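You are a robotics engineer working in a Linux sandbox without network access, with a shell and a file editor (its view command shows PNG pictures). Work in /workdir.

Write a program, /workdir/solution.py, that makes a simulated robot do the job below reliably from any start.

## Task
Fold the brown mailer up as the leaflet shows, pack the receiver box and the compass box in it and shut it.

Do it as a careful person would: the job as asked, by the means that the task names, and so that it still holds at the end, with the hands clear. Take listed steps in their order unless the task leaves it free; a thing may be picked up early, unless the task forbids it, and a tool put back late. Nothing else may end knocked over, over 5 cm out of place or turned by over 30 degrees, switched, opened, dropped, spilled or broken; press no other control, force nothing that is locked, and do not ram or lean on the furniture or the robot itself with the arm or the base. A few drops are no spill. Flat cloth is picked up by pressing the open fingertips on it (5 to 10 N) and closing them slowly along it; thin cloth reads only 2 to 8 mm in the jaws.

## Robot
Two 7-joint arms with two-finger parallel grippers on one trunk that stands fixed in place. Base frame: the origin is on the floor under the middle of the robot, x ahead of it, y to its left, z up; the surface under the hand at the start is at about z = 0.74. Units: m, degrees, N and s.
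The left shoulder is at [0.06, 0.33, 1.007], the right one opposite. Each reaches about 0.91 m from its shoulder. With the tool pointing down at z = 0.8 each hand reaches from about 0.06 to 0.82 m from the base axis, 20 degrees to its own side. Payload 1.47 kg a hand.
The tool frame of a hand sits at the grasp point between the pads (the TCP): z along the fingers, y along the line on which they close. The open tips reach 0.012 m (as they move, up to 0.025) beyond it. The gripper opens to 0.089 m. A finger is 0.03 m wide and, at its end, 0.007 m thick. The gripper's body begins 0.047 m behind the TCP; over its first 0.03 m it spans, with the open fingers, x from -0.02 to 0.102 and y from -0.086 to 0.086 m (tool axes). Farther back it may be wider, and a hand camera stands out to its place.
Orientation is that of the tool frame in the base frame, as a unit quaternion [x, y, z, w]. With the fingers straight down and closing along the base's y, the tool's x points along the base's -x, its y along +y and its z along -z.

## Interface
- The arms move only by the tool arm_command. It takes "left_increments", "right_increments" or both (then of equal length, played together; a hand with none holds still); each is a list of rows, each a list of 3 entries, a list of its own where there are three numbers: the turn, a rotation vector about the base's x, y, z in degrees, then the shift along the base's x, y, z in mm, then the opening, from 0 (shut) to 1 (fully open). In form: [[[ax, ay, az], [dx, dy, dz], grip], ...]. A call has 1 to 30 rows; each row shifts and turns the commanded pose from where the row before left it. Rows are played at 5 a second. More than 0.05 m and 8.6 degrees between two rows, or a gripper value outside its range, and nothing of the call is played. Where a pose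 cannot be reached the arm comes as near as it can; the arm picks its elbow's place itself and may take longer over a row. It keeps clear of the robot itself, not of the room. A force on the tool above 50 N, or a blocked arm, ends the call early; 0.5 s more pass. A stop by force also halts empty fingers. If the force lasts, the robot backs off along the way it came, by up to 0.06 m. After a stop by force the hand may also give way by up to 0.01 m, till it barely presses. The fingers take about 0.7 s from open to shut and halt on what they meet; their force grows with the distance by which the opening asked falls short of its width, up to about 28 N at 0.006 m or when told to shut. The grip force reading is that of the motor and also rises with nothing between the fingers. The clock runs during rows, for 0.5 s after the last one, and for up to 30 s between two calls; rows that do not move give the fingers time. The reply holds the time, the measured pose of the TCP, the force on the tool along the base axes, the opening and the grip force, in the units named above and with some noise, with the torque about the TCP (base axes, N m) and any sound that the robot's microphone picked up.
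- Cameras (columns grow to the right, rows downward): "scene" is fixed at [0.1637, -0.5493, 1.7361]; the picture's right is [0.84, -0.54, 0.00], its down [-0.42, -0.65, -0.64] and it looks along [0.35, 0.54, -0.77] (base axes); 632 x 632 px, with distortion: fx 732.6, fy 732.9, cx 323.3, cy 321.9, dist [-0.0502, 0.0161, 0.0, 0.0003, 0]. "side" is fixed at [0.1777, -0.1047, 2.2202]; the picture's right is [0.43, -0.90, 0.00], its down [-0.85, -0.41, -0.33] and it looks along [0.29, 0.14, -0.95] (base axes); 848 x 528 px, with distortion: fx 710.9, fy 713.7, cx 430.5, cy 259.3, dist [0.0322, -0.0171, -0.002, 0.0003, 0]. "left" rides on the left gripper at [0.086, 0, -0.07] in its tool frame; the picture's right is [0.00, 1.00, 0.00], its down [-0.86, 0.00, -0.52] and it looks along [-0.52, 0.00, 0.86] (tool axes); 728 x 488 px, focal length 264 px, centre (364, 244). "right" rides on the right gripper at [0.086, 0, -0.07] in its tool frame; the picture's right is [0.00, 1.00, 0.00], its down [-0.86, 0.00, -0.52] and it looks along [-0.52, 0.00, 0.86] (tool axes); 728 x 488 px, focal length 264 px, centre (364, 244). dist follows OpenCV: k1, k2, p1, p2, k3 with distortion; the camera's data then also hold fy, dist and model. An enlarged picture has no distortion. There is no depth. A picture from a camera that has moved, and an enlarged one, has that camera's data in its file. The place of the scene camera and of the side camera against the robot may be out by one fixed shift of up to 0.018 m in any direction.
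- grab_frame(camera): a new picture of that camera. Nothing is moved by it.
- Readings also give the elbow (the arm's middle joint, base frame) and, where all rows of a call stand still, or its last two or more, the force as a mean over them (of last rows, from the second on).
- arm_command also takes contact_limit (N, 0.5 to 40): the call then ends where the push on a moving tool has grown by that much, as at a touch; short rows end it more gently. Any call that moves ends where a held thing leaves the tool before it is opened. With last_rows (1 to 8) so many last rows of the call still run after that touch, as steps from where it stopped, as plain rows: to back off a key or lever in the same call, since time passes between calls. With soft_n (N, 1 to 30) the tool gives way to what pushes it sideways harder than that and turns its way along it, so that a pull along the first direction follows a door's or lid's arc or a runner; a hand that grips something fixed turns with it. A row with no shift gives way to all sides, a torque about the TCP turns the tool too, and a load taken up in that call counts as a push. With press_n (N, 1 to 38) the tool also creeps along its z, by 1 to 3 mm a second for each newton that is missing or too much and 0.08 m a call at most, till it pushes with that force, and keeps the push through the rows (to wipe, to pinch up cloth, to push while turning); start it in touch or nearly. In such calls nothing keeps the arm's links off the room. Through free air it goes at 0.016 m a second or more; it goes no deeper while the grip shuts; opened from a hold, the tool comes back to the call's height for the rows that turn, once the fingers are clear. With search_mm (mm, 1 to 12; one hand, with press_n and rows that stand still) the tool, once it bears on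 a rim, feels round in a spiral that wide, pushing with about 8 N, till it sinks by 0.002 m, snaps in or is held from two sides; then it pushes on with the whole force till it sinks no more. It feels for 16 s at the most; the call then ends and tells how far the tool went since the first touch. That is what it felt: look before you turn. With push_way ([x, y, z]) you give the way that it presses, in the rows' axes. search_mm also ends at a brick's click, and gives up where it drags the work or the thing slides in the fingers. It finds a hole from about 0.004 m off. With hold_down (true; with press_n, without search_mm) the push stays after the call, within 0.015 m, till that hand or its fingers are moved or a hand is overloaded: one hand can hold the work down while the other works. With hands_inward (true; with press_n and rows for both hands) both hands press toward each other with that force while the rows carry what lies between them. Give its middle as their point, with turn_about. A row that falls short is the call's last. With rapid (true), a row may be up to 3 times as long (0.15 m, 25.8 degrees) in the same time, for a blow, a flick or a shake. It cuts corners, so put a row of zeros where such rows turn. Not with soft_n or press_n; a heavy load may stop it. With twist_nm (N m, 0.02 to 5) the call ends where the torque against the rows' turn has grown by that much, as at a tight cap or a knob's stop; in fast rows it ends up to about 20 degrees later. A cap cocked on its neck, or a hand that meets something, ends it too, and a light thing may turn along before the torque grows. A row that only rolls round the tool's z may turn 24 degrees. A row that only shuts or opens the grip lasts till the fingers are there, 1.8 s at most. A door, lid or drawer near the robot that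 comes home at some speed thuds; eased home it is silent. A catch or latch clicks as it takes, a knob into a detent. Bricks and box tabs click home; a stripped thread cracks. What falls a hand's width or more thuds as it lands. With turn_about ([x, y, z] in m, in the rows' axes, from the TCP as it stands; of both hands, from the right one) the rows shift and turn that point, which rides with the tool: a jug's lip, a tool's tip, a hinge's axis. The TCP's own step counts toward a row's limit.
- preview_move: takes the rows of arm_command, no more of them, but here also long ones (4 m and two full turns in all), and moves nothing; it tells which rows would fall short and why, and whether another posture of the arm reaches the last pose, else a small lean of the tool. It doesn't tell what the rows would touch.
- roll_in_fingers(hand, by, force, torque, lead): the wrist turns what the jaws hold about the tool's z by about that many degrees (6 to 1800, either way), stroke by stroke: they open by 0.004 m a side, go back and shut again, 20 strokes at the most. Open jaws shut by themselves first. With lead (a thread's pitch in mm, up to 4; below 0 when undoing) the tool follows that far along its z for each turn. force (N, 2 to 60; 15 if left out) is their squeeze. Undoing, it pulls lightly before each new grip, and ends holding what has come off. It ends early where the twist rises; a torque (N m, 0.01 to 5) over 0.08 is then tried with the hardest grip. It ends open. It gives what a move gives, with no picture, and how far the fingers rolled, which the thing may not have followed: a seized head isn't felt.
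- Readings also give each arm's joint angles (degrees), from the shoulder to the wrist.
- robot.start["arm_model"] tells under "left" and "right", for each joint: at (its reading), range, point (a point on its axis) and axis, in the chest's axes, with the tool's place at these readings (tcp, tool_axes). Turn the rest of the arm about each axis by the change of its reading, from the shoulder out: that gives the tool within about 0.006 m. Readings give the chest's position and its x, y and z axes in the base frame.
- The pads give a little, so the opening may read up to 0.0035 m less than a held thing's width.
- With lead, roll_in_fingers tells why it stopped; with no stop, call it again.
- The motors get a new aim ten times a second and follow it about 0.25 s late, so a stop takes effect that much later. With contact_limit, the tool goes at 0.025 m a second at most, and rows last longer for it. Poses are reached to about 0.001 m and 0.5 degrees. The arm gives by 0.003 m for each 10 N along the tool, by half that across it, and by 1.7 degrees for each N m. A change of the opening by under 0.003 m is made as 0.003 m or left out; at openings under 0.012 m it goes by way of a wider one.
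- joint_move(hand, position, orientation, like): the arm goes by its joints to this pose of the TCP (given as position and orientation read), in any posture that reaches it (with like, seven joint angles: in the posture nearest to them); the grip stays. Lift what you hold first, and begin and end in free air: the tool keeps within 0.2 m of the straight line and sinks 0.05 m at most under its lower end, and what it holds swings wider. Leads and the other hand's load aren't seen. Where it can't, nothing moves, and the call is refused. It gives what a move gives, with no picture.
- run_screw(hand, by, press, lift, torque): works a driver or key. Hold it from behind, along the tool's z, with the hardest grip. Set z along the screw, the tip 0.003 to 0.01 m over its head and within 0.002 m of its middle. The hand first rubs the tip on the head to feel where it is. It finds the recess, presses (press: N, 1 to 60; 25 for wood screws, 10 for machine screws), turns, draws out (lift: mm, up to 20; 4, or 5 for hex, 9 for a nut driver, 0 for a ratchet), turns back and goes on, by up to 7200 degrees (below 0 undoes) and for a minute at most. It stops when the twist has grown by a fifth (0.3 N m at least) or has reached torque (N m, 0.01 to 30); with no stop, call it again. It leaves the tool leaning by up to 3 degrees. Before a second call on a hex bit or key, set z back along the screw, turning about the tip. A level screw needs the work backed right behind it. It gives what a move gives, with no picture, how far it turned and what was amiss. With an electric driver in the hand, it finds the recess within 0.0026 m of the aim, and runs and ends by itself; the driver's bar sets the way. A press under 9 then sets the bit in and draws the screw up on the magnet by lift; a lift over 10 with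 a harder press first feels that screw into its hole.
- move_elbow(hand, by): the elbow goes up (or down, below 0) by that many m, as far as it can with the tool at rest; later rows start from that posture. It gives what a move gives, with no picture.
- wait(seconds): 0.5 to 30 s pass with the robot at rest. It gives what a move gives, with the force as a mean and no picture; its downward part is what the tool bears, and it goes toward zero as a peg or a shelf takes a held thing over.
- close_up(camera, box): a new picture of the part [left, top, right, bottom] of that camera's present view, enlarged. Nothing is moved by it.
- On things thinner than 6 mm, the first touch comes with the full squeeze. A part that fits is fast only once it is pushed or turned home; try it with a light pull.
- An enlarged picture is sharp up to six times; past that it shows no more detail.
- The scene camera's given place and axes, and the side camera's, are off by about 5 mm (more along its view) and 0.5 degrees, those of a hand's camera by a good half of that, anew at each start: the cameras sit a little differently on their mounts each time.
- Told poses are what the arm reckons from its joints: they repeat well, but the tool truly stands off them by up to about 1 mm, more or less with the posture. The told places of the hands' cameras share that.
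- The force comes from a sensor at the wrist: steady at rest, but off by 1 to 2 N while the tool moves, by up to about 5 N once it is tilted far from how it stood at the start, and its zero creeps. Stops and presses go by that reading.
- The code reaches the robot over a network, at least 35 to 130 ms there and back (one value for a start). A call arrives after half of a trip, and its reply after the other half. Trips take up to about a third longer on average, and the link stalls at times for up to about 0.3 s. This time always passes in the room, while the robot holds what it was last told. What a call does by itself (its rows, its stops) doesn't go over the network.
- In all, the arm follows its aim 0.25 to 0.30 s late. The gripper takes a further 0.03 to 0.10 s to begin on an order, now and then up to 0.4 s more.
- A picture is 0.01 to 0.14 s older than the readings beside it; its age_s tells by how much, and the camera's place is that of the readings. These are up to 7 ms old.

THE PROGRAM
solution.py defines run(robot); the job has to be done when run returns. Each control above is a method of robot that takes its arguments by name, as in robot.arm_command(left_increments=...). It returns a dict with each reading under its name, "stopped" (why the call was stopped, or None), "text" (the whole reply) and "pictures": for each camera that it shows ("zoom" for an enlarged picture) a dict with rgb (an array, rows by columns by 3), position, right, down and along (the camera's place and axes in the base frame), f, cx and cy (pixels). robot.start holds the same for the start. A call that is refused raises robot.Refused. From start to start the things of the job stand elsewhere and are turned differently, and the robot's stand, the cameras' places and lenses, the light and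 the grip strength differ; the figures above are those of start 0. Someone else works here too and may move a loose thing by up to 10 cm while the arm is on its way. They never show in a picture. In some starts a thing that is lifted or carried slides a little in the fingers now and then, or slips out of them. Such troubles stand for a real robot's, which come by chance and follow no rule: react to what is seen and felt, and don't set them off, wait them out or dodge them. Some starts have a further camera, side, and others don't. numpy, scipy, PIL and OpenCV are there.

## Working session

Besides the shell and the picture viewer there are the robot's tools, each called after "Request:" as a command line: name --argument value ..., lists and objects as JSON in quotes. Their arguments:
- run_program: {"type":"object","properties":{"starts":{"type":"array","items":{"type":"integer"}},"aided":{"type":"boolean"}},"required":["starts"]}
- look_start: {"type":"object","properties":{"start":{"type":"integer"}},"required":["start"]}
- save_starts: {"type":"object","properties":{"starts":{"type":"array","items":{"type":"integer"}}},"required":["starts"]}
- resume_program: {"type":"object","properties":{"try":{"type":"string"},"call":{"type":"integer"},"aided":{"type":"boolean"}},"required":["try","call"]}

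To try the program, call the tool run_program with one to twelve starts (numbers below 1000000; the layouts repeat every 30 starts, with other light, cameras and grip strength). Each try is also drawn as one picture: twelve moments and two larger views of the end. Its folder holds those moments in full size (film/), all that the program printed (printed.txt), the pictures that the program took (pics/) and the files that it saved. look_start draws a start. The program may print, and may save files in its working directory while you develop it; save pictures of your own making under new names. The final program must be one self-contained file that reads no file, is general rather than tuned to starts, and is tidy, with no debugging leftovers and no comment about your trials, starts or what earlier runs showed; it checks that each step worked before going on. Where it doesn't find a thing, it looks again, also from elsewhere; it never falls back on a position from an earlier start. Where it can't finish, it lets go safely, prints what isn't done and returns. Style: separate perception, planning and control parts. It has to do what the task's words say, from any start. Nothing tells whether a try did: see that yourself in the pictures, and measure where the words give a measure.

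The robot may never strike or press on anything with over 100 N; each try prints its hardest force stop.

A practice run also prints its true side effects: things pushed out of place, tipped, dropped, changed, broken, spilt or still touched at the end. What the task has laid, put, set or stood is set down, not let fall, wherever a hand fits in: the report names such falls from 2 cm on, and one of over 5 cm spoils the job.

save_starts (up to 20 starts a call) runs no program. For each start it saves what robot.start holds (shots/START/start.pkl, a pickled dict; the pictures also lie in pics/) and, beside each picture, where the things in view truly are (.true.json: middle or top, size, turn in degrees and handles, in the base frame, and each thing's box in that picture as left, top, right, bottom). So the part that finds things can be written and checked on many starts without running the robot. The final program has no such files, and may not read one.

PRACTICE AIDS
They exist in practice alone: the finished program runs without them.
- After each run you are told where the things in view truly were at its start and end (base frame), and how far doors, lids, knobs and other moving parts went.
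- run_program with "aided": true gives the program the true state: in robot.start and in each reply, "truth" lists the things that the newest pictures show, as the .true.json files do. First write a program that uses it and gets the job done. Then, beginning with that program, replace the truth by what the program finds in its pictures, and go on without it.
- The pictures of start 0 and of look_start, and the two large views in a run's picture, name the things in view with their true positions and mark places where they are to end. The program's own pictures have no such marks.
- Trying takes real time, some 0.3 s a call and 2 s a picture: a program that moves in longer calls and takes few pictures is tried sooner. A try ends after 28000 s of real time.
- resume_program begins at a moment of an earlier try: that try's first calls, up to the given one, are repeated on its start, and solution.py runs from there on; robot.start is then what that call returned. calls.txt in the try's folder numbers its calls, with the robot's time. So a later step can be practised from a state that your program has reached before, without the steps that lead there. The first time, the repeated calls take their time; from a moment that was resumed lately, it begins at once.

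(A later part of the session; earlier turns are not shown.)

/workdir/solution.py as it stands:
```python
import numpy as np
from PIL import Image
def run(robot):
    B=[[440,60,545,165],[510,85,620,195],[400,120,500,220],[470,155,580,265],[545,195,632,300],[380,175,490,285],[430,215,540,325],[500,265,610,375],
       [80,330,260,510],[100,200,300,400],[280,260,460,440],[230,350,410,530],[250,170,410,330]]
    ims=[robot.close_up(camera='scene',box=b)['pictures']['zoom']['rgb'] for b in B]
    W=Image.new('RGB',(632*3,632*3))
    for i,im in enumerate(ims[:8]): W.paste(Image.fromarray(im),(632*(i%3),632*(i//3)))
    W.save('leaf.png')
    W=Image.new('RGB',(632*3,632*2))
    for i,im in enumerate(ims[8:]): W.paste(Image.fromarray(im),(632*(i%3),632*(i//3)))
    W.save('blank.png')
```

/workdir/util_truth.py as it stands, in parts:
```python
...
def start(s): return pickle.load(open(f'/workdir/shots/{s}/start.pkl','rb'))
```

View /workdir/runs/004_start4/leaf.png

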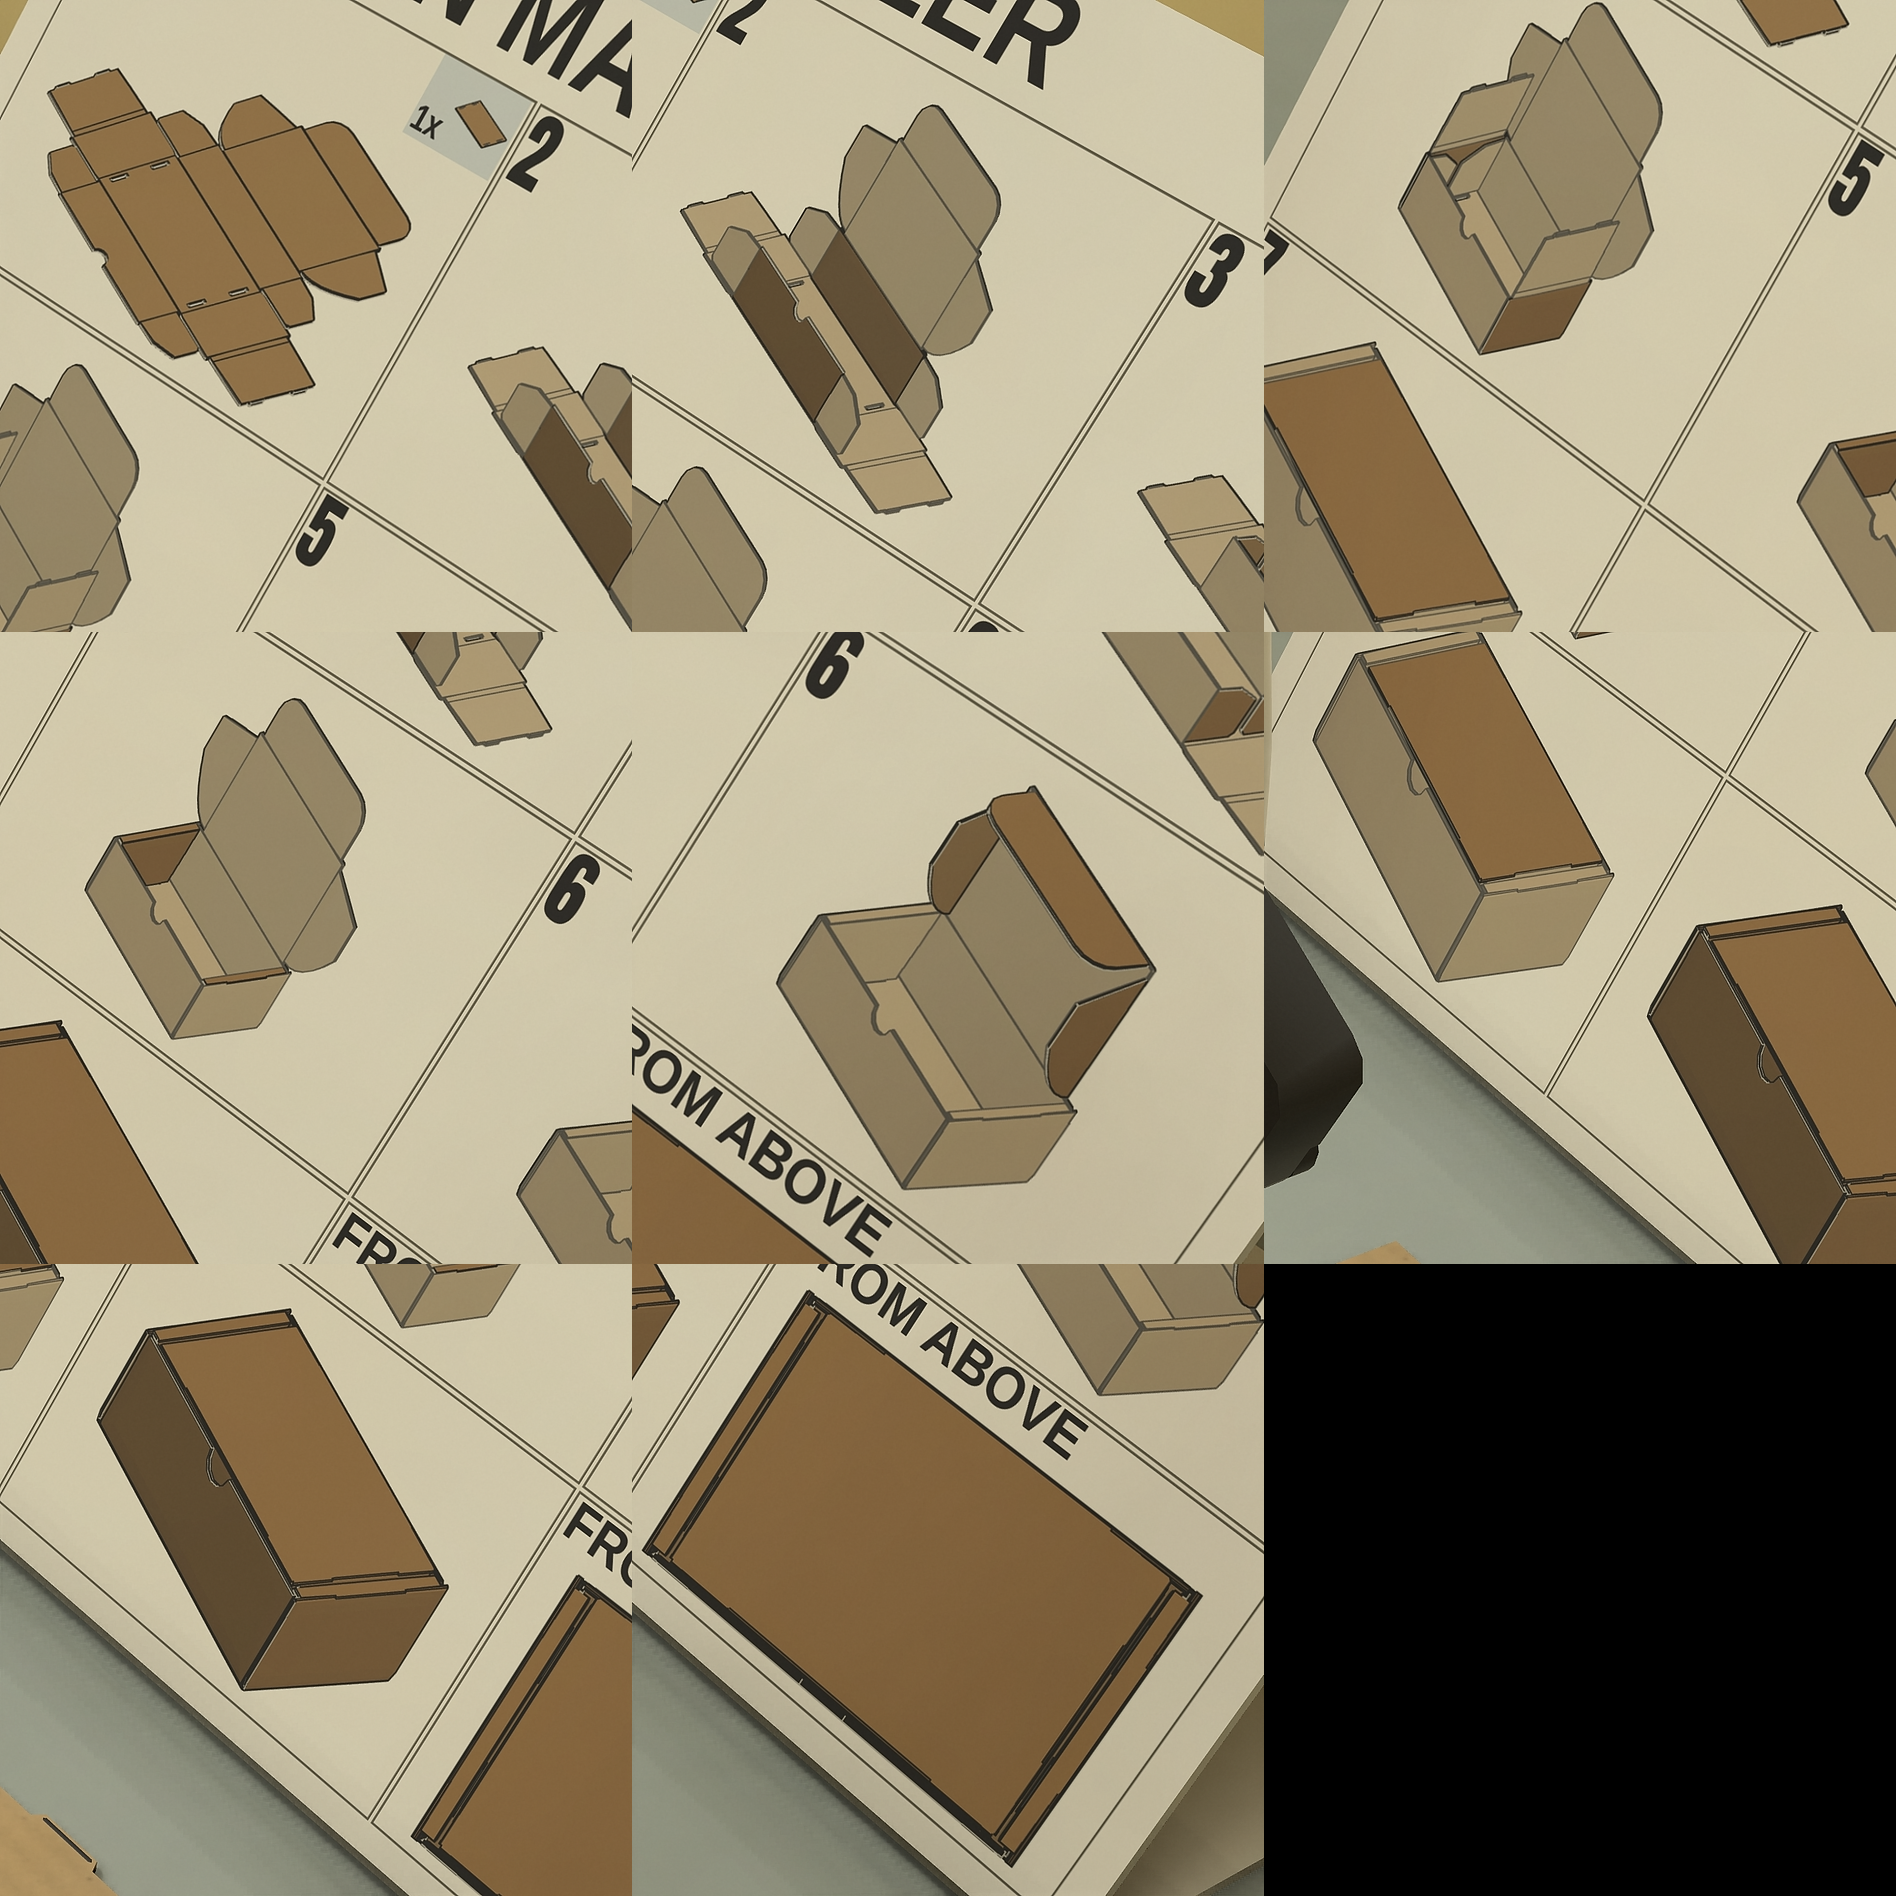

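View /workdir/runs/004_start4/blank.png

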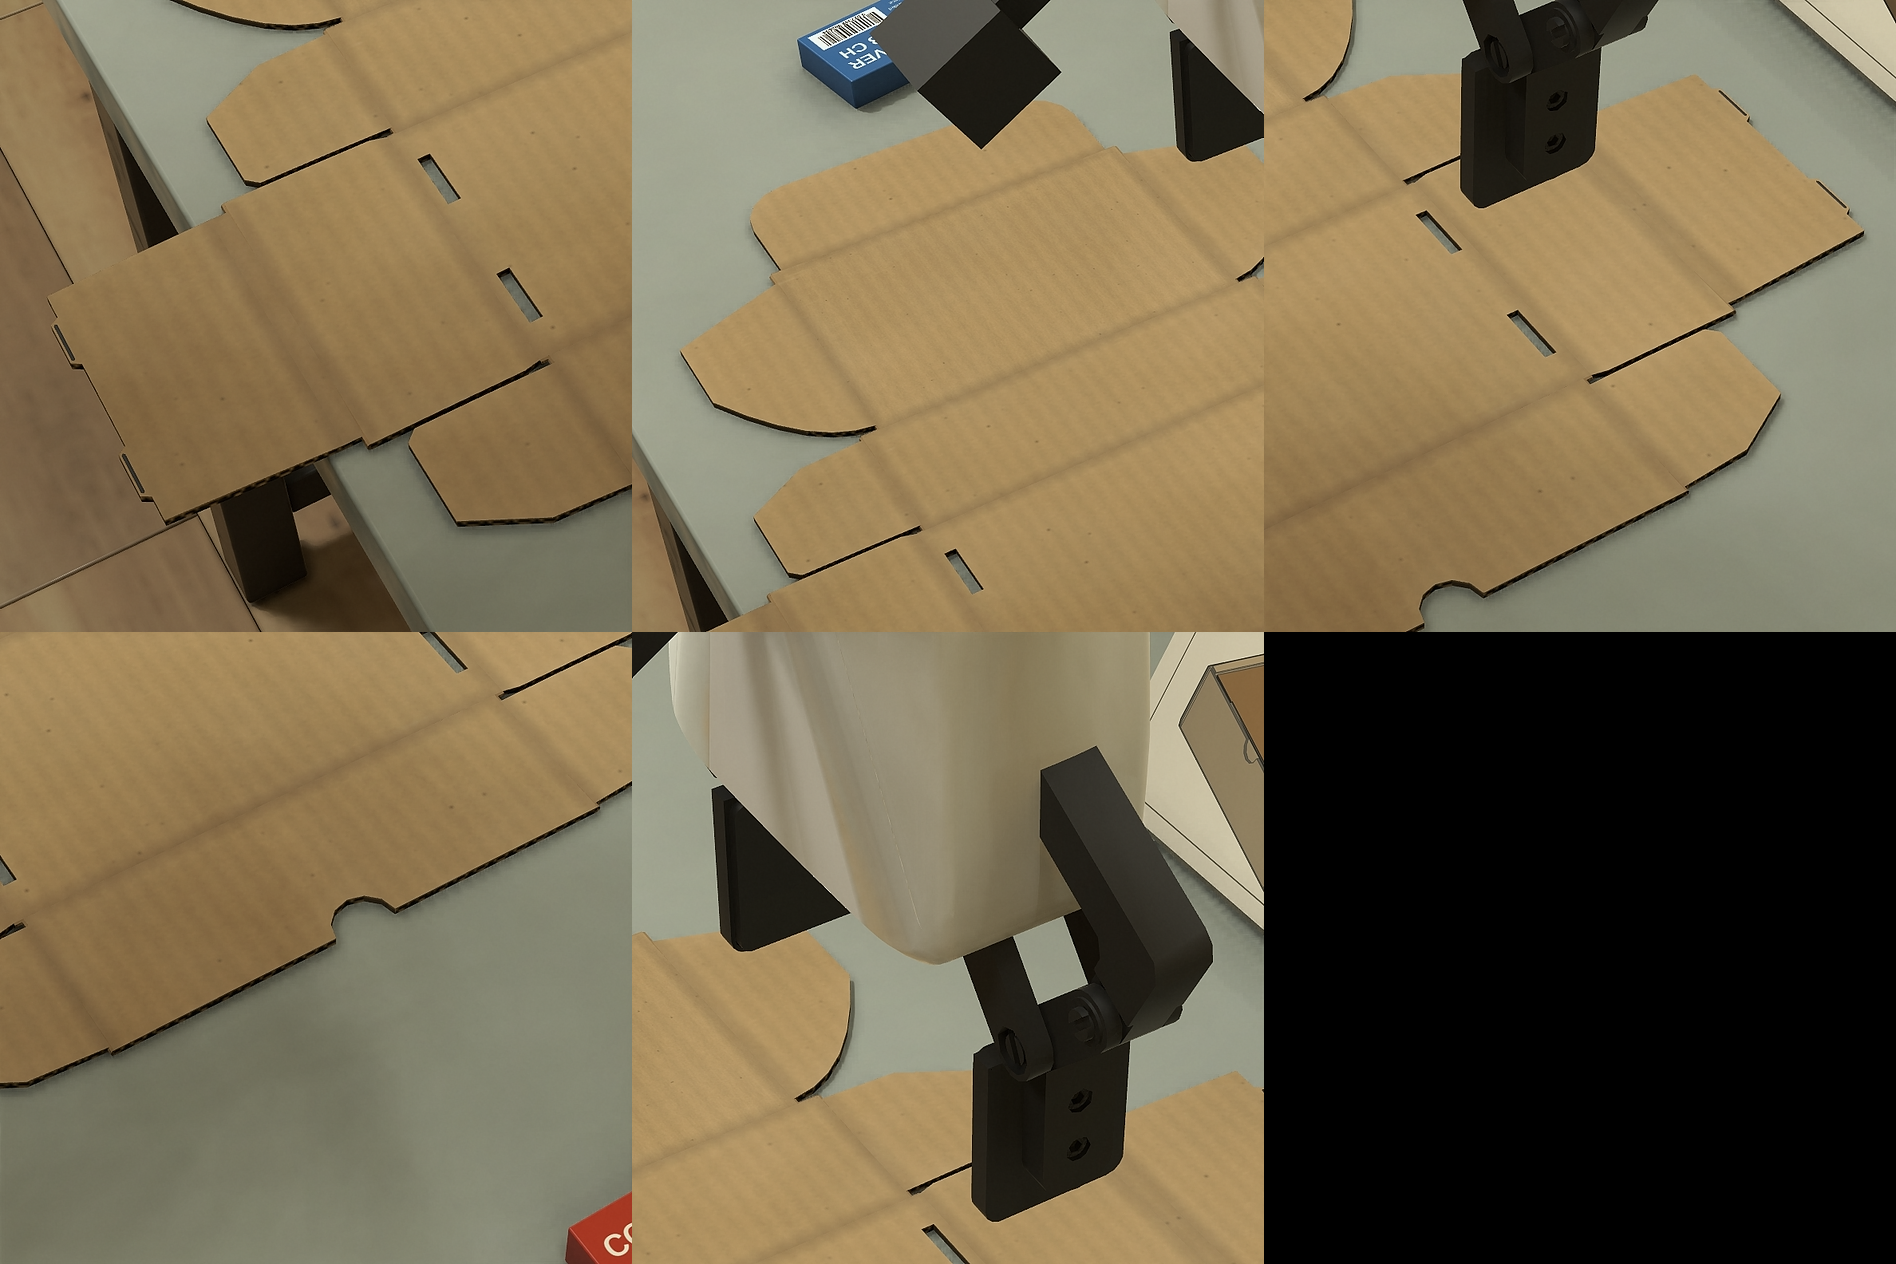

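```bash
cd /workdir; pip list 2>/dev/null; which gcc g++ cc clang; mkdir -p dev; cat > dev/lib0.py <<'E'
import numpy as np, time
from scipy.spatial.transform import Rotation as Rot
from PIL import Image
np.set_printoptions(precision=1,suppress=True,linewidth=200)
def unit(v):
    v=np.asarray(v,float); return v/np.linalg.norm(v)
def frame(z,x):
    z=unit(z); x=np.asarray(x,float); x=unit(x-z*(x@z)); return np.column_stack([x,np.cross(z,x),z])
def rz(a): return Rot.from_euler('z',a,degrees=True).as_matrix()
class Bot:
    def __init__(s,robot):
        s.r=robot; s.last=robot.start; s.cmd={}; s.T={}; s.n=0; s.shots=[]
        for h in('left','right'): s.sync(h); s.cmd[h][2]=float(np.clip(s.last[h+'_opening']/0.0889,0,1))
        s.tr(robot.start)
    def tr(s,r):
        for t in r.get('truth') or []: s.T[t['name'].replace('brown mailer ','')]=t
    def pose(s,h): return np.array(s.last[h+'_position'])*1000,Rot.from_quat(s.last[h+'_orientation']).as_matrix()
    def sync(s,h):
        p,R=s.pose(h); g=s.cmd[h][2] if h in s.cmd else 1; s.cmd[h]=[p,R,g]
    def call(s,name,**k):
        t=time.time(); r=getattr(s.r,name)(**k); s.n+=1; s.dt=time.time()-t
        if 'left_position' in r: s.last=r
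        s.tr(r); return r
    def play(s,paths,**k):
        n=max(len(p) for p in paths.values())
        for i in range(0,n,30):
            a={}
            for h,P in paths.items():
                rows=[]
                for j in range(i,min(n,i+30)):
                    p,R,g=P[min(j,len(P)-1)]; p0,R0,g0=s.cmd[h]
                    rows.append([Rot.from_matrix(R@R0.T).as_rotvec(degrees=True).round(4).tolist(),(p-p0).round(3).tolist(),float(g)])
                    s.cmd[h]=[p,R,g]
                a[h+'_increments']=rows
            r=s.call('arm_command',**a,**k)
            if r['stopped'] or 'press_n' in k:
                if r['stopped']: print('STOP',r['stopped'])
                for h in paths: s.sync(h)
                if r['stopped']: break
        return r
    def line(s,h,p=None,R=None,g=None,step=30,turn=8,n=1,frm=None):
        p0,R0,g0=frm or s.cmd[h]
        p=p0 if p is None else np.asarray(p,float); R=R0 if R is None else R; g=g0 if g is None else g
        rv=Rot.from_matrix(R@R0.T).as_rotvec()
        n=int(max(n,np.ceil(np.linalg.norm(p-p0)/step),np.ceil(np.degrees(np.linalg.norm(rv))/turn)))
        return [(p0+(p-p0)*t,Rot.from_rotvec(rv*t).as_matrix()@R0,g) for t in np.arange(1,n+1)/n]
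    def go(s,h,p=None,R=None,g=None,step=30,turn=8,n=1,**k):
        return s.play({h:s.line(h,p,R,g,step,turn,n)},**k)
    def jm(s,h,p,R,like=None):
        k={} if like is None else dict(like=[float(x) for x in like])
        r=s.call('joint_move',hand=h,position=(np.asarray(p)/1000).tolist(),orientation=Rot.from_matrix(R).as_quat().tolist(),**k); s.sync(h); return r
    def st(s,tag,*hs):
        o=f"[{s.n}] {tag}"
        for h in hs:
            p,R=s.pose(h); o+=f" | {h[0]} p{p} e{p-s.cmd[h][0]} F{np.array(s.last[h+'_force'])} o{s.last[h+'_opening']*1000:.1f}"
        print(o)
    def ang(s,*names): return {n:t['now'] for n,t in s.T.items() if 'now' in t and (n in names or (not names and abs(t['now'])>1))}
    def zoom(s,cam,centre,half,keep=True):
        c=s.r.start['pictures'][cam] if not hasattr(s,'cams') else s.cams[cam]
        d=np.asarray(centre)/1000-c['position']; z=d@c['along']
        u=c['cx']+c['f']*(d@c['right'])/z; v=c['cy']+c['f']*(d@c['down'])/z; w=c['f']*half/1000/z
        H,W=c['rgb'].shape[:2]
        r=s.call('close_up',camera=cam,box=[int(max(0,u-w)),int(max(0,v-w)),int(min(W,u+w)),int(min(H,v+w))])
        if keep: s.shots.append(r['pictures']['zoom']['rgb'])
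        return r
    def sheet(s,name='sheet.png',cols=3,size=500):
        n=len(s.shots); W=Image.new('RGB',(size*cols,size*((n+cols-1)//cols)))
        for i,im in enumerate(s.shots):
            im=Image.fromarray(im); im.thumbnail((size,size)); W.paste(im,(size*(i%cols),size*(i//cols)))
        W.save(name)
E
cat > dev/e1.py <<'E'
def run(robot):
    b=Bot(robot); C=np.array([495,70,741.])
    RL=frame([0,-np.sin(np.radians(25)),-np.cos(np.radians(25))],[0,1,0])
    RR=frame([0,0,-1],[0,-1,0])
    print(b.r.preview_move(left_increments=[[[0,0,-90],[0,0,0],1]])['text'])
    print(b.r.preview_move(right_increments=[[[0,0,90],[0,0,0],1]])['text'])
    r=b.go('right',[495,-120,850],RR,0); print(r['text'],list(r),list(r.get('pictures',{})),b.dt)
    b.go('right',[495,-120,775]); b.st('above','right')
    r=b.go('right',[495,-120,755],step=1,contact_limit=3); print(r['text'],b.dt)
    b.call('wait',seconds=0.5); b.st('touch','right')
    for dz in [1,1,1,-1,-1,-1,-1,-1]:
        b.go('right',b.cmd['right'][0]+[0,0,dz]); b.st('dz','right')
    b.go('right',[495,-120,800])
    b.zoom('scene',[495,-120,830],100)
    b.go('left',[495,110,850],RL,0); b.st('l','left'); print(b.last['text'])
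    b.zoom('scene',[495,110,860],100)
    b.zoom('scene',[495,0,800],250)
    b.sheet()
E
cat dev/lib0.py dev/e1.py > solution.py
```

```text
which: no gcc in (/usr/local/sbin:/usr/local/bin:/usr/sbin:/usr/bin:/sbin:/bin)
which: no g++ in (/usr/local/sbin:/usr/local/bin:/usr/sbin:/usr/bin:/sbin:/bin)
which: no cc in (/usr/local/sbin:/usr/local/bin:/usr/sbin:/usr/bin:/sbin:/bin)
which: no clang in (/usr/local/sbin:/usr/local/bin:/usr/sbin:/usr/bin:/sbin:/bin)
```

Request:
run_program --starts '[4]' --aided true

```text
start 4: the program ran to its end; ended at 26 s after 19 calls; force stops 0; side effects: none; picture: runs/005_start4/film.png
truly, at the start (base frame, m): brown mailer middle [0.495, 0.07, 0.741], turned 0.0 degrees; receiver box middle [0.524, 0.414, 0.748], turned -170.0 degrees; brown mailer inside top [0.495, 0.074, 0.743], turned 0.0 degrees; compass box middle [0.507, -0.2, 0.748], turned 0.0 degrees; brown mailer front wall middle [0.495, -0.016, 0.741], turned to 0.0 degrees (shut 90.0, open 0.0); brown mailer left front ear middle [0.38, -0.015, 0.741], turned to -0.0 degrees (shut 90.0, open 0.0); brown mailer right front ear middle [0.61, -0.014, 0.741], turned to -0.0 degrees (shut 90.0, open 0.0); brown mailer left outer wall middle [0.372, 0.07, 0.741], turned to -0.0 degrees (shut 90.0, open 0.0); brown mailer left lid wing middle [0.391, 0.241, 0.741], turned to 0.0 degrees (shut 90.0, open 0.0); brown mailer left wall top middle [0.339, 0.07, 0.741], turned to -0.0 degrees (shut 90.0, open 0.0); brown mailer left back ear middle [0.38, 0.155, 0.741], turned to 0.0 degrees (shut 90.0, open 0.0); brown mailer lid middle [0.495, 0.241, 0.741], turned to -0.0 degrees (shut 90.0, open 0.0); brown mailer back wall middle [0.495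, 0.156, 0.741], turned to -0.0 degrees (shut 90.0, open 0.0); brown mailer left inner wall middle [0.307, 0.07, 0.741], turned to -0.0 degrees (shut 90.0, open 0.0); brown mailer right outer wall middle [0.618, 0.07, 0.741], turned to -0.0 degrees (shut 90.0, open 0.0); brown mailer tuck flap middle [0.495, 0.321, 0.741], turned to -0.0 degrees (shut 90.0, open 0.0)
truly, at the end (base frame, m): brown mailer middle [0.495, 0.07, 0.741], turned 0.0 degrees; receiver box middle [0.524, 0.414, 0.748], turned -170.0 degrees; brown mailer inside top [0.495, 0.074, 0.743], turned 0.0 degrees; compass box middle [0.507, -0.2, 0.748], turned 0.0 degrees; brown mailer front wall middle [0.495, -0.016, 0.741], turned to 0.0 degrees (shut 90.0, open 0.0); brown mailer back wall middle [0.495, 0.156, 0.741], turned to -0.0 degrees (shut 90.0, open 0.0); brown mailer left back ear middle [0.38, 0.155, 0.741], turned to 0.0 degrees (shut 90.0, open 0.0); brown mailer lid middle [0.495, 0.241, 0.741], turned to -0.0 degrees (shut 90.0, open 0.0); brown mailer left front ear middle [0.38, -0.015, 0.741], turned to -0.0 degrees (shut 90.0, open 0.0); brown mailer left outer wall middle [0.372, 0.07, 0.741], turned to -0.0 degrees (shut 90.0, open 0.0); brown mailer right front ear middle [0.61, -0.014, 0.741], turned to -0.0 degrees (shut 90.0, open 0.0); brown mailer left lid wing middle [0.391, 0.241, 0.741], turned to 0.0 degrees (shut 90.0, open 0.0); brown mailer right back ear middle [0.61, 0.155, 0.741], turned to 0.0 degrees (shut 90.0, open 0.0); brown mailer left wall top middle [0.339, 0.07, 0.741], turned to -0.0 degrees (shut 90.0, open 0.0); brown mailer right outer wall middle [0.618, 0.07, 0.741], turned to -0.0 degrees (shut 90.0, open 0.0); brown mailer right lid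 wing middle [0.599, 0.242, 0.741], turned to 0.0 degrees (shut 90.0, open 0.0)
truly, parts that move: brown mailer front wall turns from 90 (shut) to 0 (open) degrees: 0 at the start, 0 to 0 on the way, 0 at the end; brown mailer left front ear turns from 90 (shut) to 0 (open) degrees: -0 at the start, -0 to -0 on the way, -0 at the end; brown mailer right front ear turns from 90 (shut) to 0 (open) degrees: -0 at the start, -0 to -0 on the way, -0 at the end; brown mailer left outer wall turns from 90 (shut) to 0 (open) degrees: -0 at the start, -0 to -0 on the way, -0 at the end; brown mailer left lid wing turns from 90 (shut) to 0 (open) degrees: 0 at the start, 0 to 0 on the way, 0 at the end; brown mailer left wall top turns from 90 (shut) to 0 (open) degrees: -0 at the start, -0 to -0 on the way, -0 at the end; brown mailer left back ear turns from 90 (shut) to 0 (open) degrees: 0 at the start, 0 to 0 on the way, 0 at the end; brown mailer lid turns from 90 (shut) to 0 (open) degrees: -0 at the start, -0 to -0 on the way, -0 at the end
  0. ] o0.0
time: 11.1
left_position: [0.4115, 0.2117, 1.0826]
left_orientation: [-0.001, 1.0, 0.0, 0.0]
left_force: [-0.2, 0.4, 0.3]
left_moment: [-0.06, -0.02, 0.0]
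left_opening: 0.0889
left_grasp_force: 0.0
left_joint angles: [66.5, -27.6, -36.9, 118.1, -16.2, 84.8, -145.6]
left_elbow: [0.05, 0.433, 1.2859]
right_position: [0.4865, -0.1132, 0.8324]
right_orientation: [-0.582, 0.813, 0.0, -0.002]
right_force: [-0.1, 0.0, 0.1]
right_moment: [0.0, -0.02, 0.01]
right_opening: 0.0
right_grasp_force: 22.8
right_joint angles: [138.5, -97.6, -75.2, 118.1, -89.6, 106.7, -175.5]
right_elbow: [0.3129, -0.485, 0.9808]
right joints allow a turn about the tool's z of: [350.0, 0.0]
chest position: [-0.0001, 0.0001, 1.007]
chest axes: [[1.0, 0.0, 0.0001], [0.0, 1.0, 0.0], [-0.0001, 0.0, 1.0]] 2.939840316772461
[4] touch | r p[ 486.5 -113.1  832.2] e[-8.5  6.9 77.2] F[-0.1  0.  -0.2] o0.0
[5] dz | r p[ 486.3 -113.1  833.5] e[-8.7  6.9 77.5] F[-0.1 -0.1 -0.2] o0.0
[6] dz | r p[ 486.3 -114.6  833.3] e[-8.7  5.4 76.3] F[-0.1 -0.3  0. ] o0.0
[7] dz | r p[ 486.1 -114.8  834. ] e[-8.9  5.2 76. ] F[ 0.  -0.1  0. ] o0.0
[8] dz | r p[ 486.  -114.8  833. ] e[-9.   5.2 76. ] F[0. 0. 0.] o0.0
[9] dz | r p[ 486.6 -113.9  832.8] e[-8.4  6.1 76.8] F[ 0.4 -0.1 -0.3] o0.0
[10] dz | r p[ 485.8 -113.1  832. ] e[-9.2  6.9 77. ] F[ 0.2  0.  -0.1] o0.0
[11] dz | r p[ 485.7 -113.3  831.1] e[-9.3  6.7 77.1] F[ 0.2  0.  -0.1] o0.0
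[12] dz | r p[ 485.9 -113.4  830.1] e[-9.1  6.6 77.1] F[ 0.2  0.1 -0.2] o0.0
[15] l | l p[474.2 133.8 906.6] e[-20.8  23.8  56.6] F[-0.1  0.1 -0.1] o0.0
time: 25.4
left_position: [0.4742, 0.1338, 0.9066]
left_orientation: [0.547, 0.819, -0.12, 0.121]
left_force: [-0.1, 0.1, -0.1]
left_moment: [-0.03, -0.01, 0.0]
left_opening: 0.0
left_grasp_force: 22.6
left_joint angles: [129.8, -115.6, -59.9, 129.1, -91.0, 109.0, -175.5]
left_elbow: [0.271, 0.513, 0.9041]
left hand out of reach, approached as far as the arm can: row 10 (row 10: joint 2, 7 at its end (1 is at the shoulder); short by 0.021 m and 8.0 degrees)
right_position: [0.487, -0.1148, 0.8758]
right_orientation: [-0.582, 0.813, 0.0, -0.002]
right_force: [0.0, -0.2, -0.3]
right_moment: [0.03, 0.01, 0.0]
right_opening: 0.0
right_grasp_force: 22.5
right_joint angles: [140.2, -94.3, -70.4, 115.7, -85.1, 109.8, -175.2]
right_elbow: [0.3171, -0.48, 1.002]
left joints allow a turn about the tool's z of: [0.0, -350.0]
chest position: [0.0, 0.0, 1.007]
chest axes: [[1.0, -0.0001, 0.0], [0.0001, 1.0, 0.0], [0.0, 0.0, 1.0]]
```

```bash
cd /workdir; head -c 1500 runs/005_start4/printed.txt; grep -n -A0 "chest axes" runs/005_start4/printed.txt; cat runs/005_start4/calls.txt | head -30; python3 -c "
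import numpy,scipy,cv2,PIL; print(numpy.__version__,scipy.__version__,cv2.__version__,PIL.__version__)
import importlib
for m in ['mujoco','matplotlib','numba','skimage','sklearn','torch','trimesh']:
    try: importlib.import_module(m); print(m,'ok')
    except Exception as e: print(m,'no')
"
```

```text
every row is in reach
right hand would fall short: row 1 (row 1: joint 7 at its end (1 is at the shoulder); short by 0.0 m and 9.0 degrees; another posture of the arm reaches the last pose)
time: 4.7
left_position: [0.4116, 0.2117, 1.0825]
left_orientation: [-0.001, 1.0, 0.0, 0.0]
left_force: [-0.2, -0.2, 0.1]
left_moment: [0.02, -0.02, 0.0]
left_opening: 0.0889
left_grasp_force: 0.0
left_joint angles: [66.5, -27.6, -36.9, 118.1, -16.2, 84.8, -145.5]
left_elbow: [0.05, 0.433, 1.2859]
right_position: [0.487, -0.113, 0.8858]
right_orientation: [-0.587, 0.81, 0.002, 0.001]
right_force: [0.0, -0.3, 0.2]
right_moment: [0.04, 0.0, 0.0]
right_opening: 0.0
right_grasp_force: 22.6
right_joint angles: [140.8, -94.4, -68.9, 115.3, -84.8, 110.7, -175.7]
right_elbow: [0.3181, -0.4781, 1.0029]
right hand out of reach, approached as far as the arm can: row 10 (row 10: joint 7 at its end (1 is at the shoulder); short by 0.007 m and 3.0 degrees)
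right joints allow a turn about the tool's z of: [350.0, 0.0]
chest position: [0.0, 0.0, 1.007]
chest axes: [[1.0, -0.0001, 0.0], [0.0001, 1.0, 0.0001], [0.0, -0.0001, 1.0]] ['stopped', 'text', 'time', 'left_position', 'left_orientation', 'left_force', 'left_moment', 'left_opening', 'left_grasp_force', 'left_joint angles', 'left_elbow', 'right_position', 'right_orientation', 'right_force', 'right_moment', 'right_opening', 'right_grasp_force', 'right_joint angles', 'right_elbow', 'right hand out of reach, approached as far as the arm can', "right joint23:chest axes: [[1.0, -0.0001, 0.0], [0.0001, 1.0, 0.0001], [0.0, -0.0001, 1.0]] ['stopped', 'text', 'time', 'left_position', 'left_orientation', 'left_force', 'left_moment', 'left_opening', 'left_grasp_force', 'left_joint angles', 'left_elbow', 'right_position', 'right_orientation', 'right_force', 'right_moment', 'right_opening', 'right_grasp_force', 'right_joint angles', 'right_elbow', 'right hand out of reach, approached as far as the arm can', "right joints allow a turn about the tool's z of", 'chest position', 'chest axes', 'truth', 'pictures'] [] 2.3394811153411865
--
44:chest axes: [[1.0, 0.0, 0.0001], [0.0, 1.0, 0.0], [-0.0001, 0.0, 1.0]] 2.939840316772461
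--
75:chest axes: [[1.0, -0.0001, 0.0], [0.0001, 1.0, 0.0], [0.0, 0.0, 1.0]]
1 0.1 s preview_move
2 0.1 s preview_move
3 4.7 s arm_command
4 5.7 s arm_command
5 11.1 s arm_command
6 12.1 s wait
7 13.0 s arm_command
8 14.6 s arm_command
9 15.4 s arm_command
10 16.2 s arm_command
11 17.8 s arm_command
12 18.7 s arm_command
13 19.7 s arm_command
14 20.6 s arm_command
15 22.4 s arm_command
16 22.4 s close_up
17 25.4 s arm_command
18 25.4 s close_up
19 25.5 s close_up
2.3.5 1.16.1 4.12.0 12.3.0
mujoco ok
matplotlib no
numba no
skimage no
sklearn no
torch no
trimesh no
```

View /workdir/runs/005_start4/film.png

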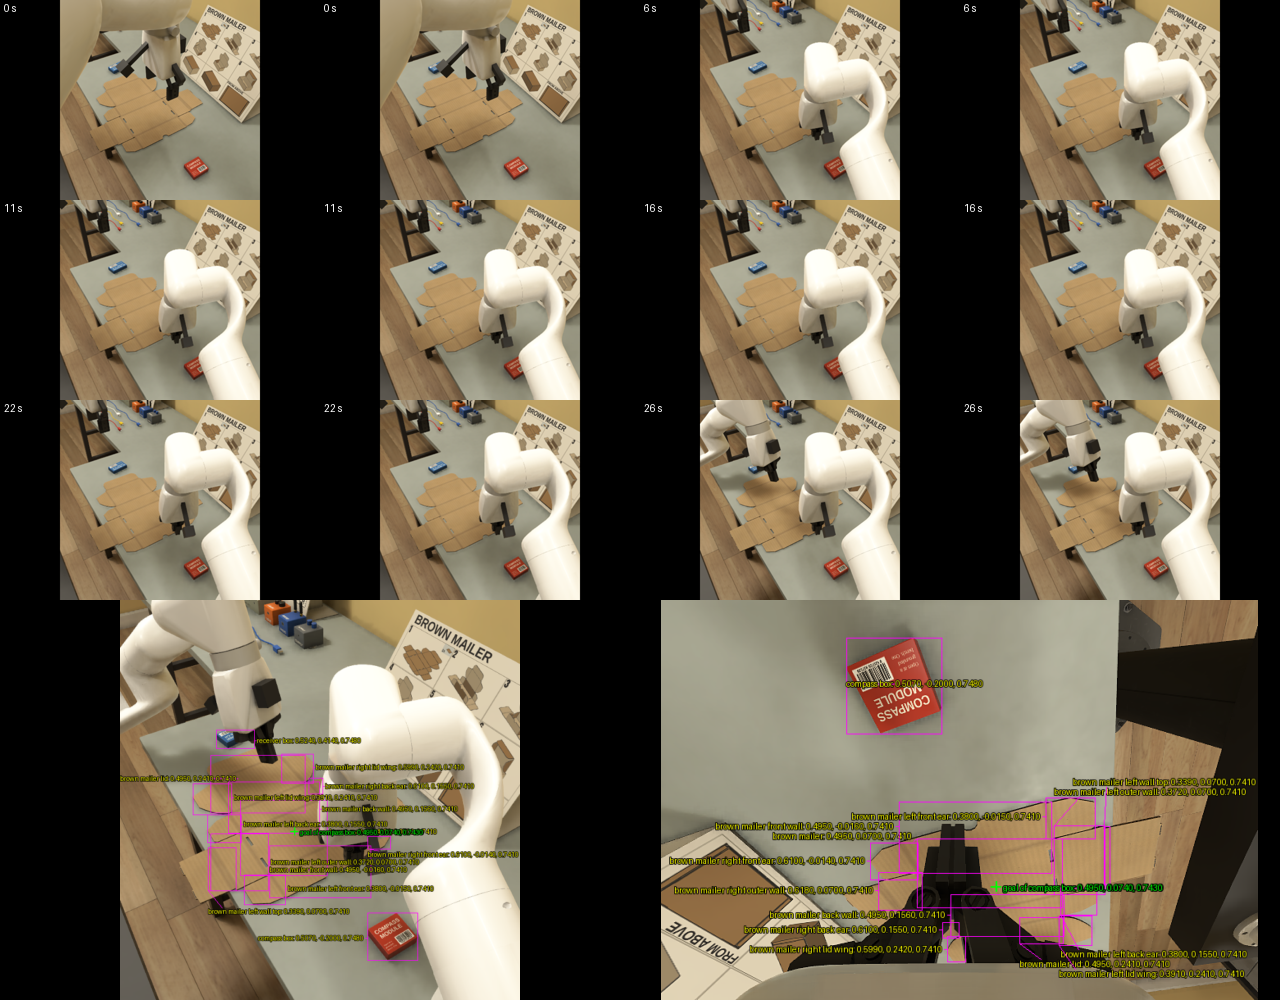

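```bash
cd /workdir; python3 -c "import mujoco; print(mujoco.__version__)"; cat > dev/kin.py <<'E'
class Arm:
    def __init__(s,start,h):
        m=start['arm_model'][h]; c=np.array(start['chest position'])*1000
        s.at=np.array(m['at']); s.rng=np.array(m['range']); s.pt=np.array(m['point'])*1000+c
        s.ax=np.array(m['axis']); s.ax/=np.linalg.norm(s.ax,axis=1)[:,None]
        s.tcp=np.array(m['tcp'])*1000+c; s.R0=Rot.from_matrix(np.array(m['tool_axes']).T).as_matrix(); s.h=h
        s.K=np.array([[[0,-a[2],a[1]],[a[2],0,-a[0]],[-a[1],a[0],0]] for a in s.ax]); s.K2=s.K@s.K
    def fk(s,q):
        d=np.radians(q-s.at); Rs=np.eye(3)+np.sin(d)[:,None,None]*s.K+(1-np.cos(d))[:,None,None]*s.K2
        R=np.eye(3); t=np.zeros(3); P=np.empty((7,3)); A=np.empty((7,3))
        for i in range(7):
            P[i]=R@s.pt[i]+t; A[i]=R@s.ax[i]; R=R@Rs[i]; t=P[i]-R@s.pt[i]
        return R@s.tcp+t,R@s.R0,P,A
    def ik(s,p,R,q,it=40,pull=None,margin=2):
        q=np.array(q,float)
        for k in range(it):
            p1,R1,P,A=s.fk(q)
            e=np.r_[(p-p1)/300,Rot.from_matrix(R@R1.T).as_rotvec()]; err=np.linalg.norm(e)
            if err<1e-4 and (pull is None or k>it-8): break
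            J=np.vstack([np.cross(A,p1-P).T/300,A.T]); Ji=J.T@np.linalg.inv(J@J.T+1e-4*np.eye(6))
            dq=Ji@e
            if pull is not None and k<it-8: dq+=(np.eye(7)-Ji@J)@np.radians(pull(q))*0.3
            dq*=min(1,0.4/np.abs(dq).max())
            q=np.clip(q+np.degrees(dq),s.rng[:,0]+margin,s.rng[:,1]-margin)
        return q,err
    def best(s,p,R):
        sg=1 if s.h=='right' else -1
        az=np.degrees(np.arctan2(p[1]-s.pt[0][1],p[0]-s.pt[0][0]))*sg; out=[]
        pull=lambda q:-np.array([0,0,1,0,0.3,0,0.1])*q
        for j7 in(0,-120,120):
            for j5 in (0,-70,70):
                q,e=s.ik(p,R,[az,20,0,80,j5,60,j7],pull=pull)
                if e<1e-3: out.append((abs(q[2])+.3*abs(q[4])+.3*abs(q[6])+3*max(0,abs(q[6])-150),q))
        return min(out,key=lambda a:a[0])[1] if out else None
def jgo(b,h,p,R):
    q=Arm(b.r.start,h).best(np.asarray(p,float),R); r=b.jm(h,p,R,q); print('jm',h,q,'->',r[h+'_joint angles']); return r
E
python3 - <<'E'
import re
s=open('/workdir/dev/lib0.py').read()
s=s.replace("""            if r['stopped'] or 'press_n' in k:
                if r['stopped']: print('STOP',r['stopped'])
                for h in paths: s.sync(h)
                if r['stopped']: break""","""            short=[l for l in r['text'].split('\\n') if 'reach' in l or 'short' in l]
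            if r['stopped'] or 'press_n' in k or short:
                if r['stopped'] or short: print('STOP',r['stopped'],short)
                for h in paths: s.sync(h)
                if r['stopped'] or short: break""")
s=s.replace("        s.tr(r); return r","        s.tr(r)\n        for l in r['text'].split('\\n'):\n            if 'sound' in l or 'heard' in l: print('SOUND',l)\n        return r")
open('/workdir/dev/lib0.py','w').write(s)
E
cat > dev/e1.py <<'E'
def run(robot):
    b=Bot(robot); cam=robot.start['pictures']['scene']
    jgo(b,'right',[450,-450,1000],frame([0,0,-1],[1,0,0]))
    P=np.array([480,0,900.]); v=unit(P/1000-cam['position']); dn=unit(np.array([0,0,-1])+v*v[2])
    sd=np.cross(dn,v)
    for x,gs in ((v,(1,0.4,0)),(sd,(0,))):
        jgo(b,'left',P,frame(dn,x))
        for g in gs:
            b.go('left',g=g,n=3); b.st('g','left')
            r=b.zoom('scene',P-dn*25,100); z=r['pictures']['zoom']
            import pickle; pickle.dump((z,b.pose('left'),b.last['left_opening']),open(f'g{len(b.shots)}.pkl','wb'))
        r=b.zoom('scene',P-dn*110,170); z=r['pictures']['zoom']; pickle.dump((z,b.pose('left'),b.last['left_opening']),open(f'g{len(b.shots)}.pkl','wb'))
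    b.sheet()
    jgo(b,'left',[450,400,1000],frame([0,0,-1],[1,0,0]))
    RR=frame([0,0,-1],[0,1,0])
    jgo(b,'right',[495,-120,900],RR)
    b.go('right',[495,-120,775],g=0); b.st('above','right')
    r=b.go('right',[495,-120,755],step=1,contact_limit=3); print(b.dt)
    b.st('stop','right')
    b.call('wait',seconds=0.5); b.st('touch','right')
    for dz in [0,1,1,1,-1,-1,-1,-1,-1]:
        b.go('right',b.cmd['right'][0]+[0,0,dz],n=1); b.st('dz','right')
    b.go('right',[495,-120,800]); b.st('up','right')
E
cat dev/lib0.py dev/kin.py dev/e1.py > solution.py
```

```text
3.10.0
```

Request:
run_program --starts '[4]' --aided true

```text
start 4: the program ran to its end; ended at 37 s after 28 calls; force stops 0; side effects: none; picture: runs/006_start4/film.png
truly, at the start (base frame, m): brown mailer middle [0.495, 0.07, 0.741], turned 0.0 degrees; receiver box middle [0.524, 0.414, 0.748], turned -170.0 degrees; brown mailer inside top [0.495, 0.074, 0.743], turned 0.0 degrees; compass box middle [0.507, -0.2, 0.748], turned 0.0 degrees; brown mailer front wall middle [0.495, -0.016, 0.741], turned to 0.0 degrees (shut 90.0, open 0.0); brown mailer left front ear middle [0.38, -0.015, 0.741], turned to -0.0 degrees (shut 90.0, open 0.0); brown mailer right front ear middle [0.61, -0.014, 0.741], turned to -0.0 degrees (shut 90.0, open 0.0); brown mailer left outer wall middle [0.372, 0.07, 0.741], turned to -0.0 degrees (shut 90.0, open 0.0); brown mailer left lid wing middle [0.391, 0.241, 0.741], turned to 0.0 degrees (shut 90.0, open 0.0); brown mailer left wall top middle [0.339, 0.07, 0.741], turned to -0.0 degrees (shut 90.0, open 0.0); brown mailer left back ear middle [0.38, 0.155, 0.741], turned to 0.0 degrees (shut 90.0, open 0.0); brown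 mailer lid middle [0.495, 0.241, 0.741], turned to -0.0 degrees (shut 90.0, open 0.0); brown mailer back wall middle [0.495, 0.156, 0.741], turned to -0.0 degrees (shut 90.0, open 0.0); brown mailer left inner wall middle [0.307, 0.07, 0.741], turned to -0.0 degrees (shut 90.0, open 0.0); brown mailer right outer wall middle [0.618, 0.07, 0.741], turned to -0.0 degrees (shut 90.0, open 0.0); brown mailer tuck flap middle [0.495, 0.321, 0.741], turned to -0.0 degrees (shut 90.0, open 0.0)
truly, at the end (base frame, m): brown mailer middle [0.495, 0.07, 0.741], turned 0.0 degrees; receiver box middle [0.524, 0.414, 0.748], turned -170.0 degrees; brown mailer inside top [0.495, 0.074, 0.743], turned 0.0 degrees; compass box middle [0.507, -0.2, 0.748], turned 0.0 degrees; brown mailer front wall middle [0.495, -0.016, 0.741], turned to 0.0 degrees (shut 90.0, open 0.0); brown mailer left front ear middle [0.38, -0.015, 0.741], turned to -0.0 degrees (shut 90.0, open 0.0); brown mailer right front ear middle [0.61, -0.014, 0.741], turned to -0.0 degrees (shut 90.0, open 0.0); brown mailer left outer wall middle [0.372, 0.07, 0.741], turned to -0.0 degrees (shut 90.0, open 0.0); brown mailer right outer wall middle [0.618, 0.07, 0.741], turned to -0.0 degrees (shut 90.0, open 0.0); brown mailer left wall top middle [0.339, 0.07, 0.741], turned to -0.0 degrees (shut 90.0, open 0.0); brown mailer right wall top middle [0.651, 0.07, 0.741], turned to 0.0 degrees (shut 90.0, open 0.0); brown mailer tuck flap middle [0.495, 0.321, 0.741], turned to -0.0 degrees (shut 90.0, open 0.0); brown mailer left inner wall middle [0.307, 0.07, 0.741], turned to -0.0 degrees (shut 90.0, open 0.0); brown mailer right inner wall middle [0.683, 0.07, 0.741], turned to 0.0 degrees (shut 90.0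, open 0.0); brown mailer back wall middle [0.495, 0.156, 0.741], turned to -0.0 degrees (shut 90.0, open 0.0); brown mailer left back ear middle [0.38, 0.155, 0.741], turned to 0.0 degrees (shut 90.0, open 0.0)
truly, parts that move: brown mailer front wall turns from 90 (shut) to 0 (open) degrees: 0 at the start, 0 to 0 on the way, 0 at the end; brown mailer left front ear turns from 90 (shut) to 0 (open) degrees: -0 at the start, -0 to -0 on the way, -0 at the end; brown mailer right front ear turns from 90 (shut) to 0 (open) degrees: -0 at the start, -0 to -0 on the way, -0 at the end; brown mailer left outer wall turns from 90 (shut) to 0 (open) degrees: -0 at the start, -0 to -0 on the way, -0 at the end; brown mailer left lid wing turns from 90 (shut) to 0 (open) degrees: 0 at the start, 0 to 0 on the way, 0 at the end; brown mailer left wall top turns from 90 (shut) to 0 (open) degrees: -0 at the start, -0 to -0 on the way, -0 at the end; brown mailer left back ear turns from 90 (shut) to 0 (open) degrees: 0 at the start, 0 to 0 on the way, 0 at the end; brown mailer lid turns from 90 (shut) to 0 (open) degrees: -0 at the start, -0 to -0 on the way, -0 at the end
jm right [-16.9 -12.9  -0.2 125.1  -0.   67.8 -17.1] -> [-16.0, -12.9, -0.9, 125.2, -0.3, 67.7, -16.8]
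jm left [ 19.4  20.6   3.3 108.4  46.9  66.3  57.6] -> [19.2, 20.6, 3.3, 108.6, 47.1, 66.2, 57.3]
[3] g | l p[480.3   0.3 899.7] e[-0.2 -0.2 -0.1] F[-0.1  0.2 -0.1] o88.9
[5] g | l p[480.3   0.3 899.8] e[-0.2 -0.2  0. ] F[-0.3  0.1 -0.1] o35.3
[7] g | l p[480.3   0.3 899.8] e[-0.2 -0.2  0. ] F[-0.1  0.   0.1] o0.0
jm left [ 18.4  20.6   4.4 108.5  46.6  66.  -32.2] -> [18.0, 20.8, 4.8, 108.4, 46.5, 66.1, -32.4]
[11] g | l p[479.9  -0.  899.8] e[0.2 0.1 0. ] F[-0.1  0.4  0. ] o0.0
jm left [-10.1 -15.2  -0.  127.3  -0.   68.  -10.2] -> [-8.5, -15.1, -1.5, 127.1, -0.4, 68.1, -9.8]
jm right [ 25.7   6.9   0.1 120.2  -0.   52.9 -64.2] -> [24.6, 6.9, 1.3, 120.2, -0.4, 52.9, -64.1]
[16] above | r p[ 495.2 -120.   775.1] e[0.2 0.  0.1] F[ 0.3 -0.1  0.2] o0.0
STOP stopped in row 13 (right hand): the force on the tool changed by as much as was asked; the commanded pose now lies on the row's line, as far along as the tool got []
1.5074141025543213
[17] stop | r p[ 495.1 -120.   764.1] e[0. 0. 0.] F[-0.1 -0.2  0.4] o0.0
[18] touch | r p[ 495.2 -119.9  764.1] e[0.1 0.1 0. ] F[-0.2 -0.1  0. ] o0.0
[19] dz | r p[ 495.2 -119.9  764.1] e[0.1 0.1 0. ] F[-0.1 -0.1  0. ] o0.0
[20] dz | r p[ 494.8 -120.7  765.2] e[-0.3 -0.7  0.1] F[ 0.   0.  -0.2] o0.0
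[21] dz | r p[ 494.4 -120.9  766.1] e[-0.7 -0.9  0. ] F[ 0.1  0.  -0.2] o0.0
[22] dz | r p[ 495.3 -119.9  767.1] e[0.2 0.1 0. ] F[ 0.1 -0.1 -0.3] o0.0
[23] dz | r p[ 495.2 -120.1  766. ] e[ 0.1 -0.1 -0.1] F[ 0.   0.  -0.3] o0.0
[24] dz | r p[ 495.2 -120.1  764.9] e[ 0.1 -0.1 -0.2] F[ 0.   0.  -0.2] o0.0
[25] dz | r p[ 495.2 -120.   763.9] e[ 0.1  0.  -0.2] F[ 0.  -0.1  0.3] o0.0
[26] dz | r p[ 495.2 -120.   763.9] e[0.1 0.  0.8] F[-0.8 -0.5  2.4] o0.0
[27] dz | r p[ 495.2 -120.   763.9] e[0.1 0.  1.8] F[-1.7 -1.   4.7] o0.0
[28] up | r p[ 494.7 -120.9  800. ] e[-0.3 -0.9  0. ] F[-0.1 -0.2 -0.4] o0.0
```

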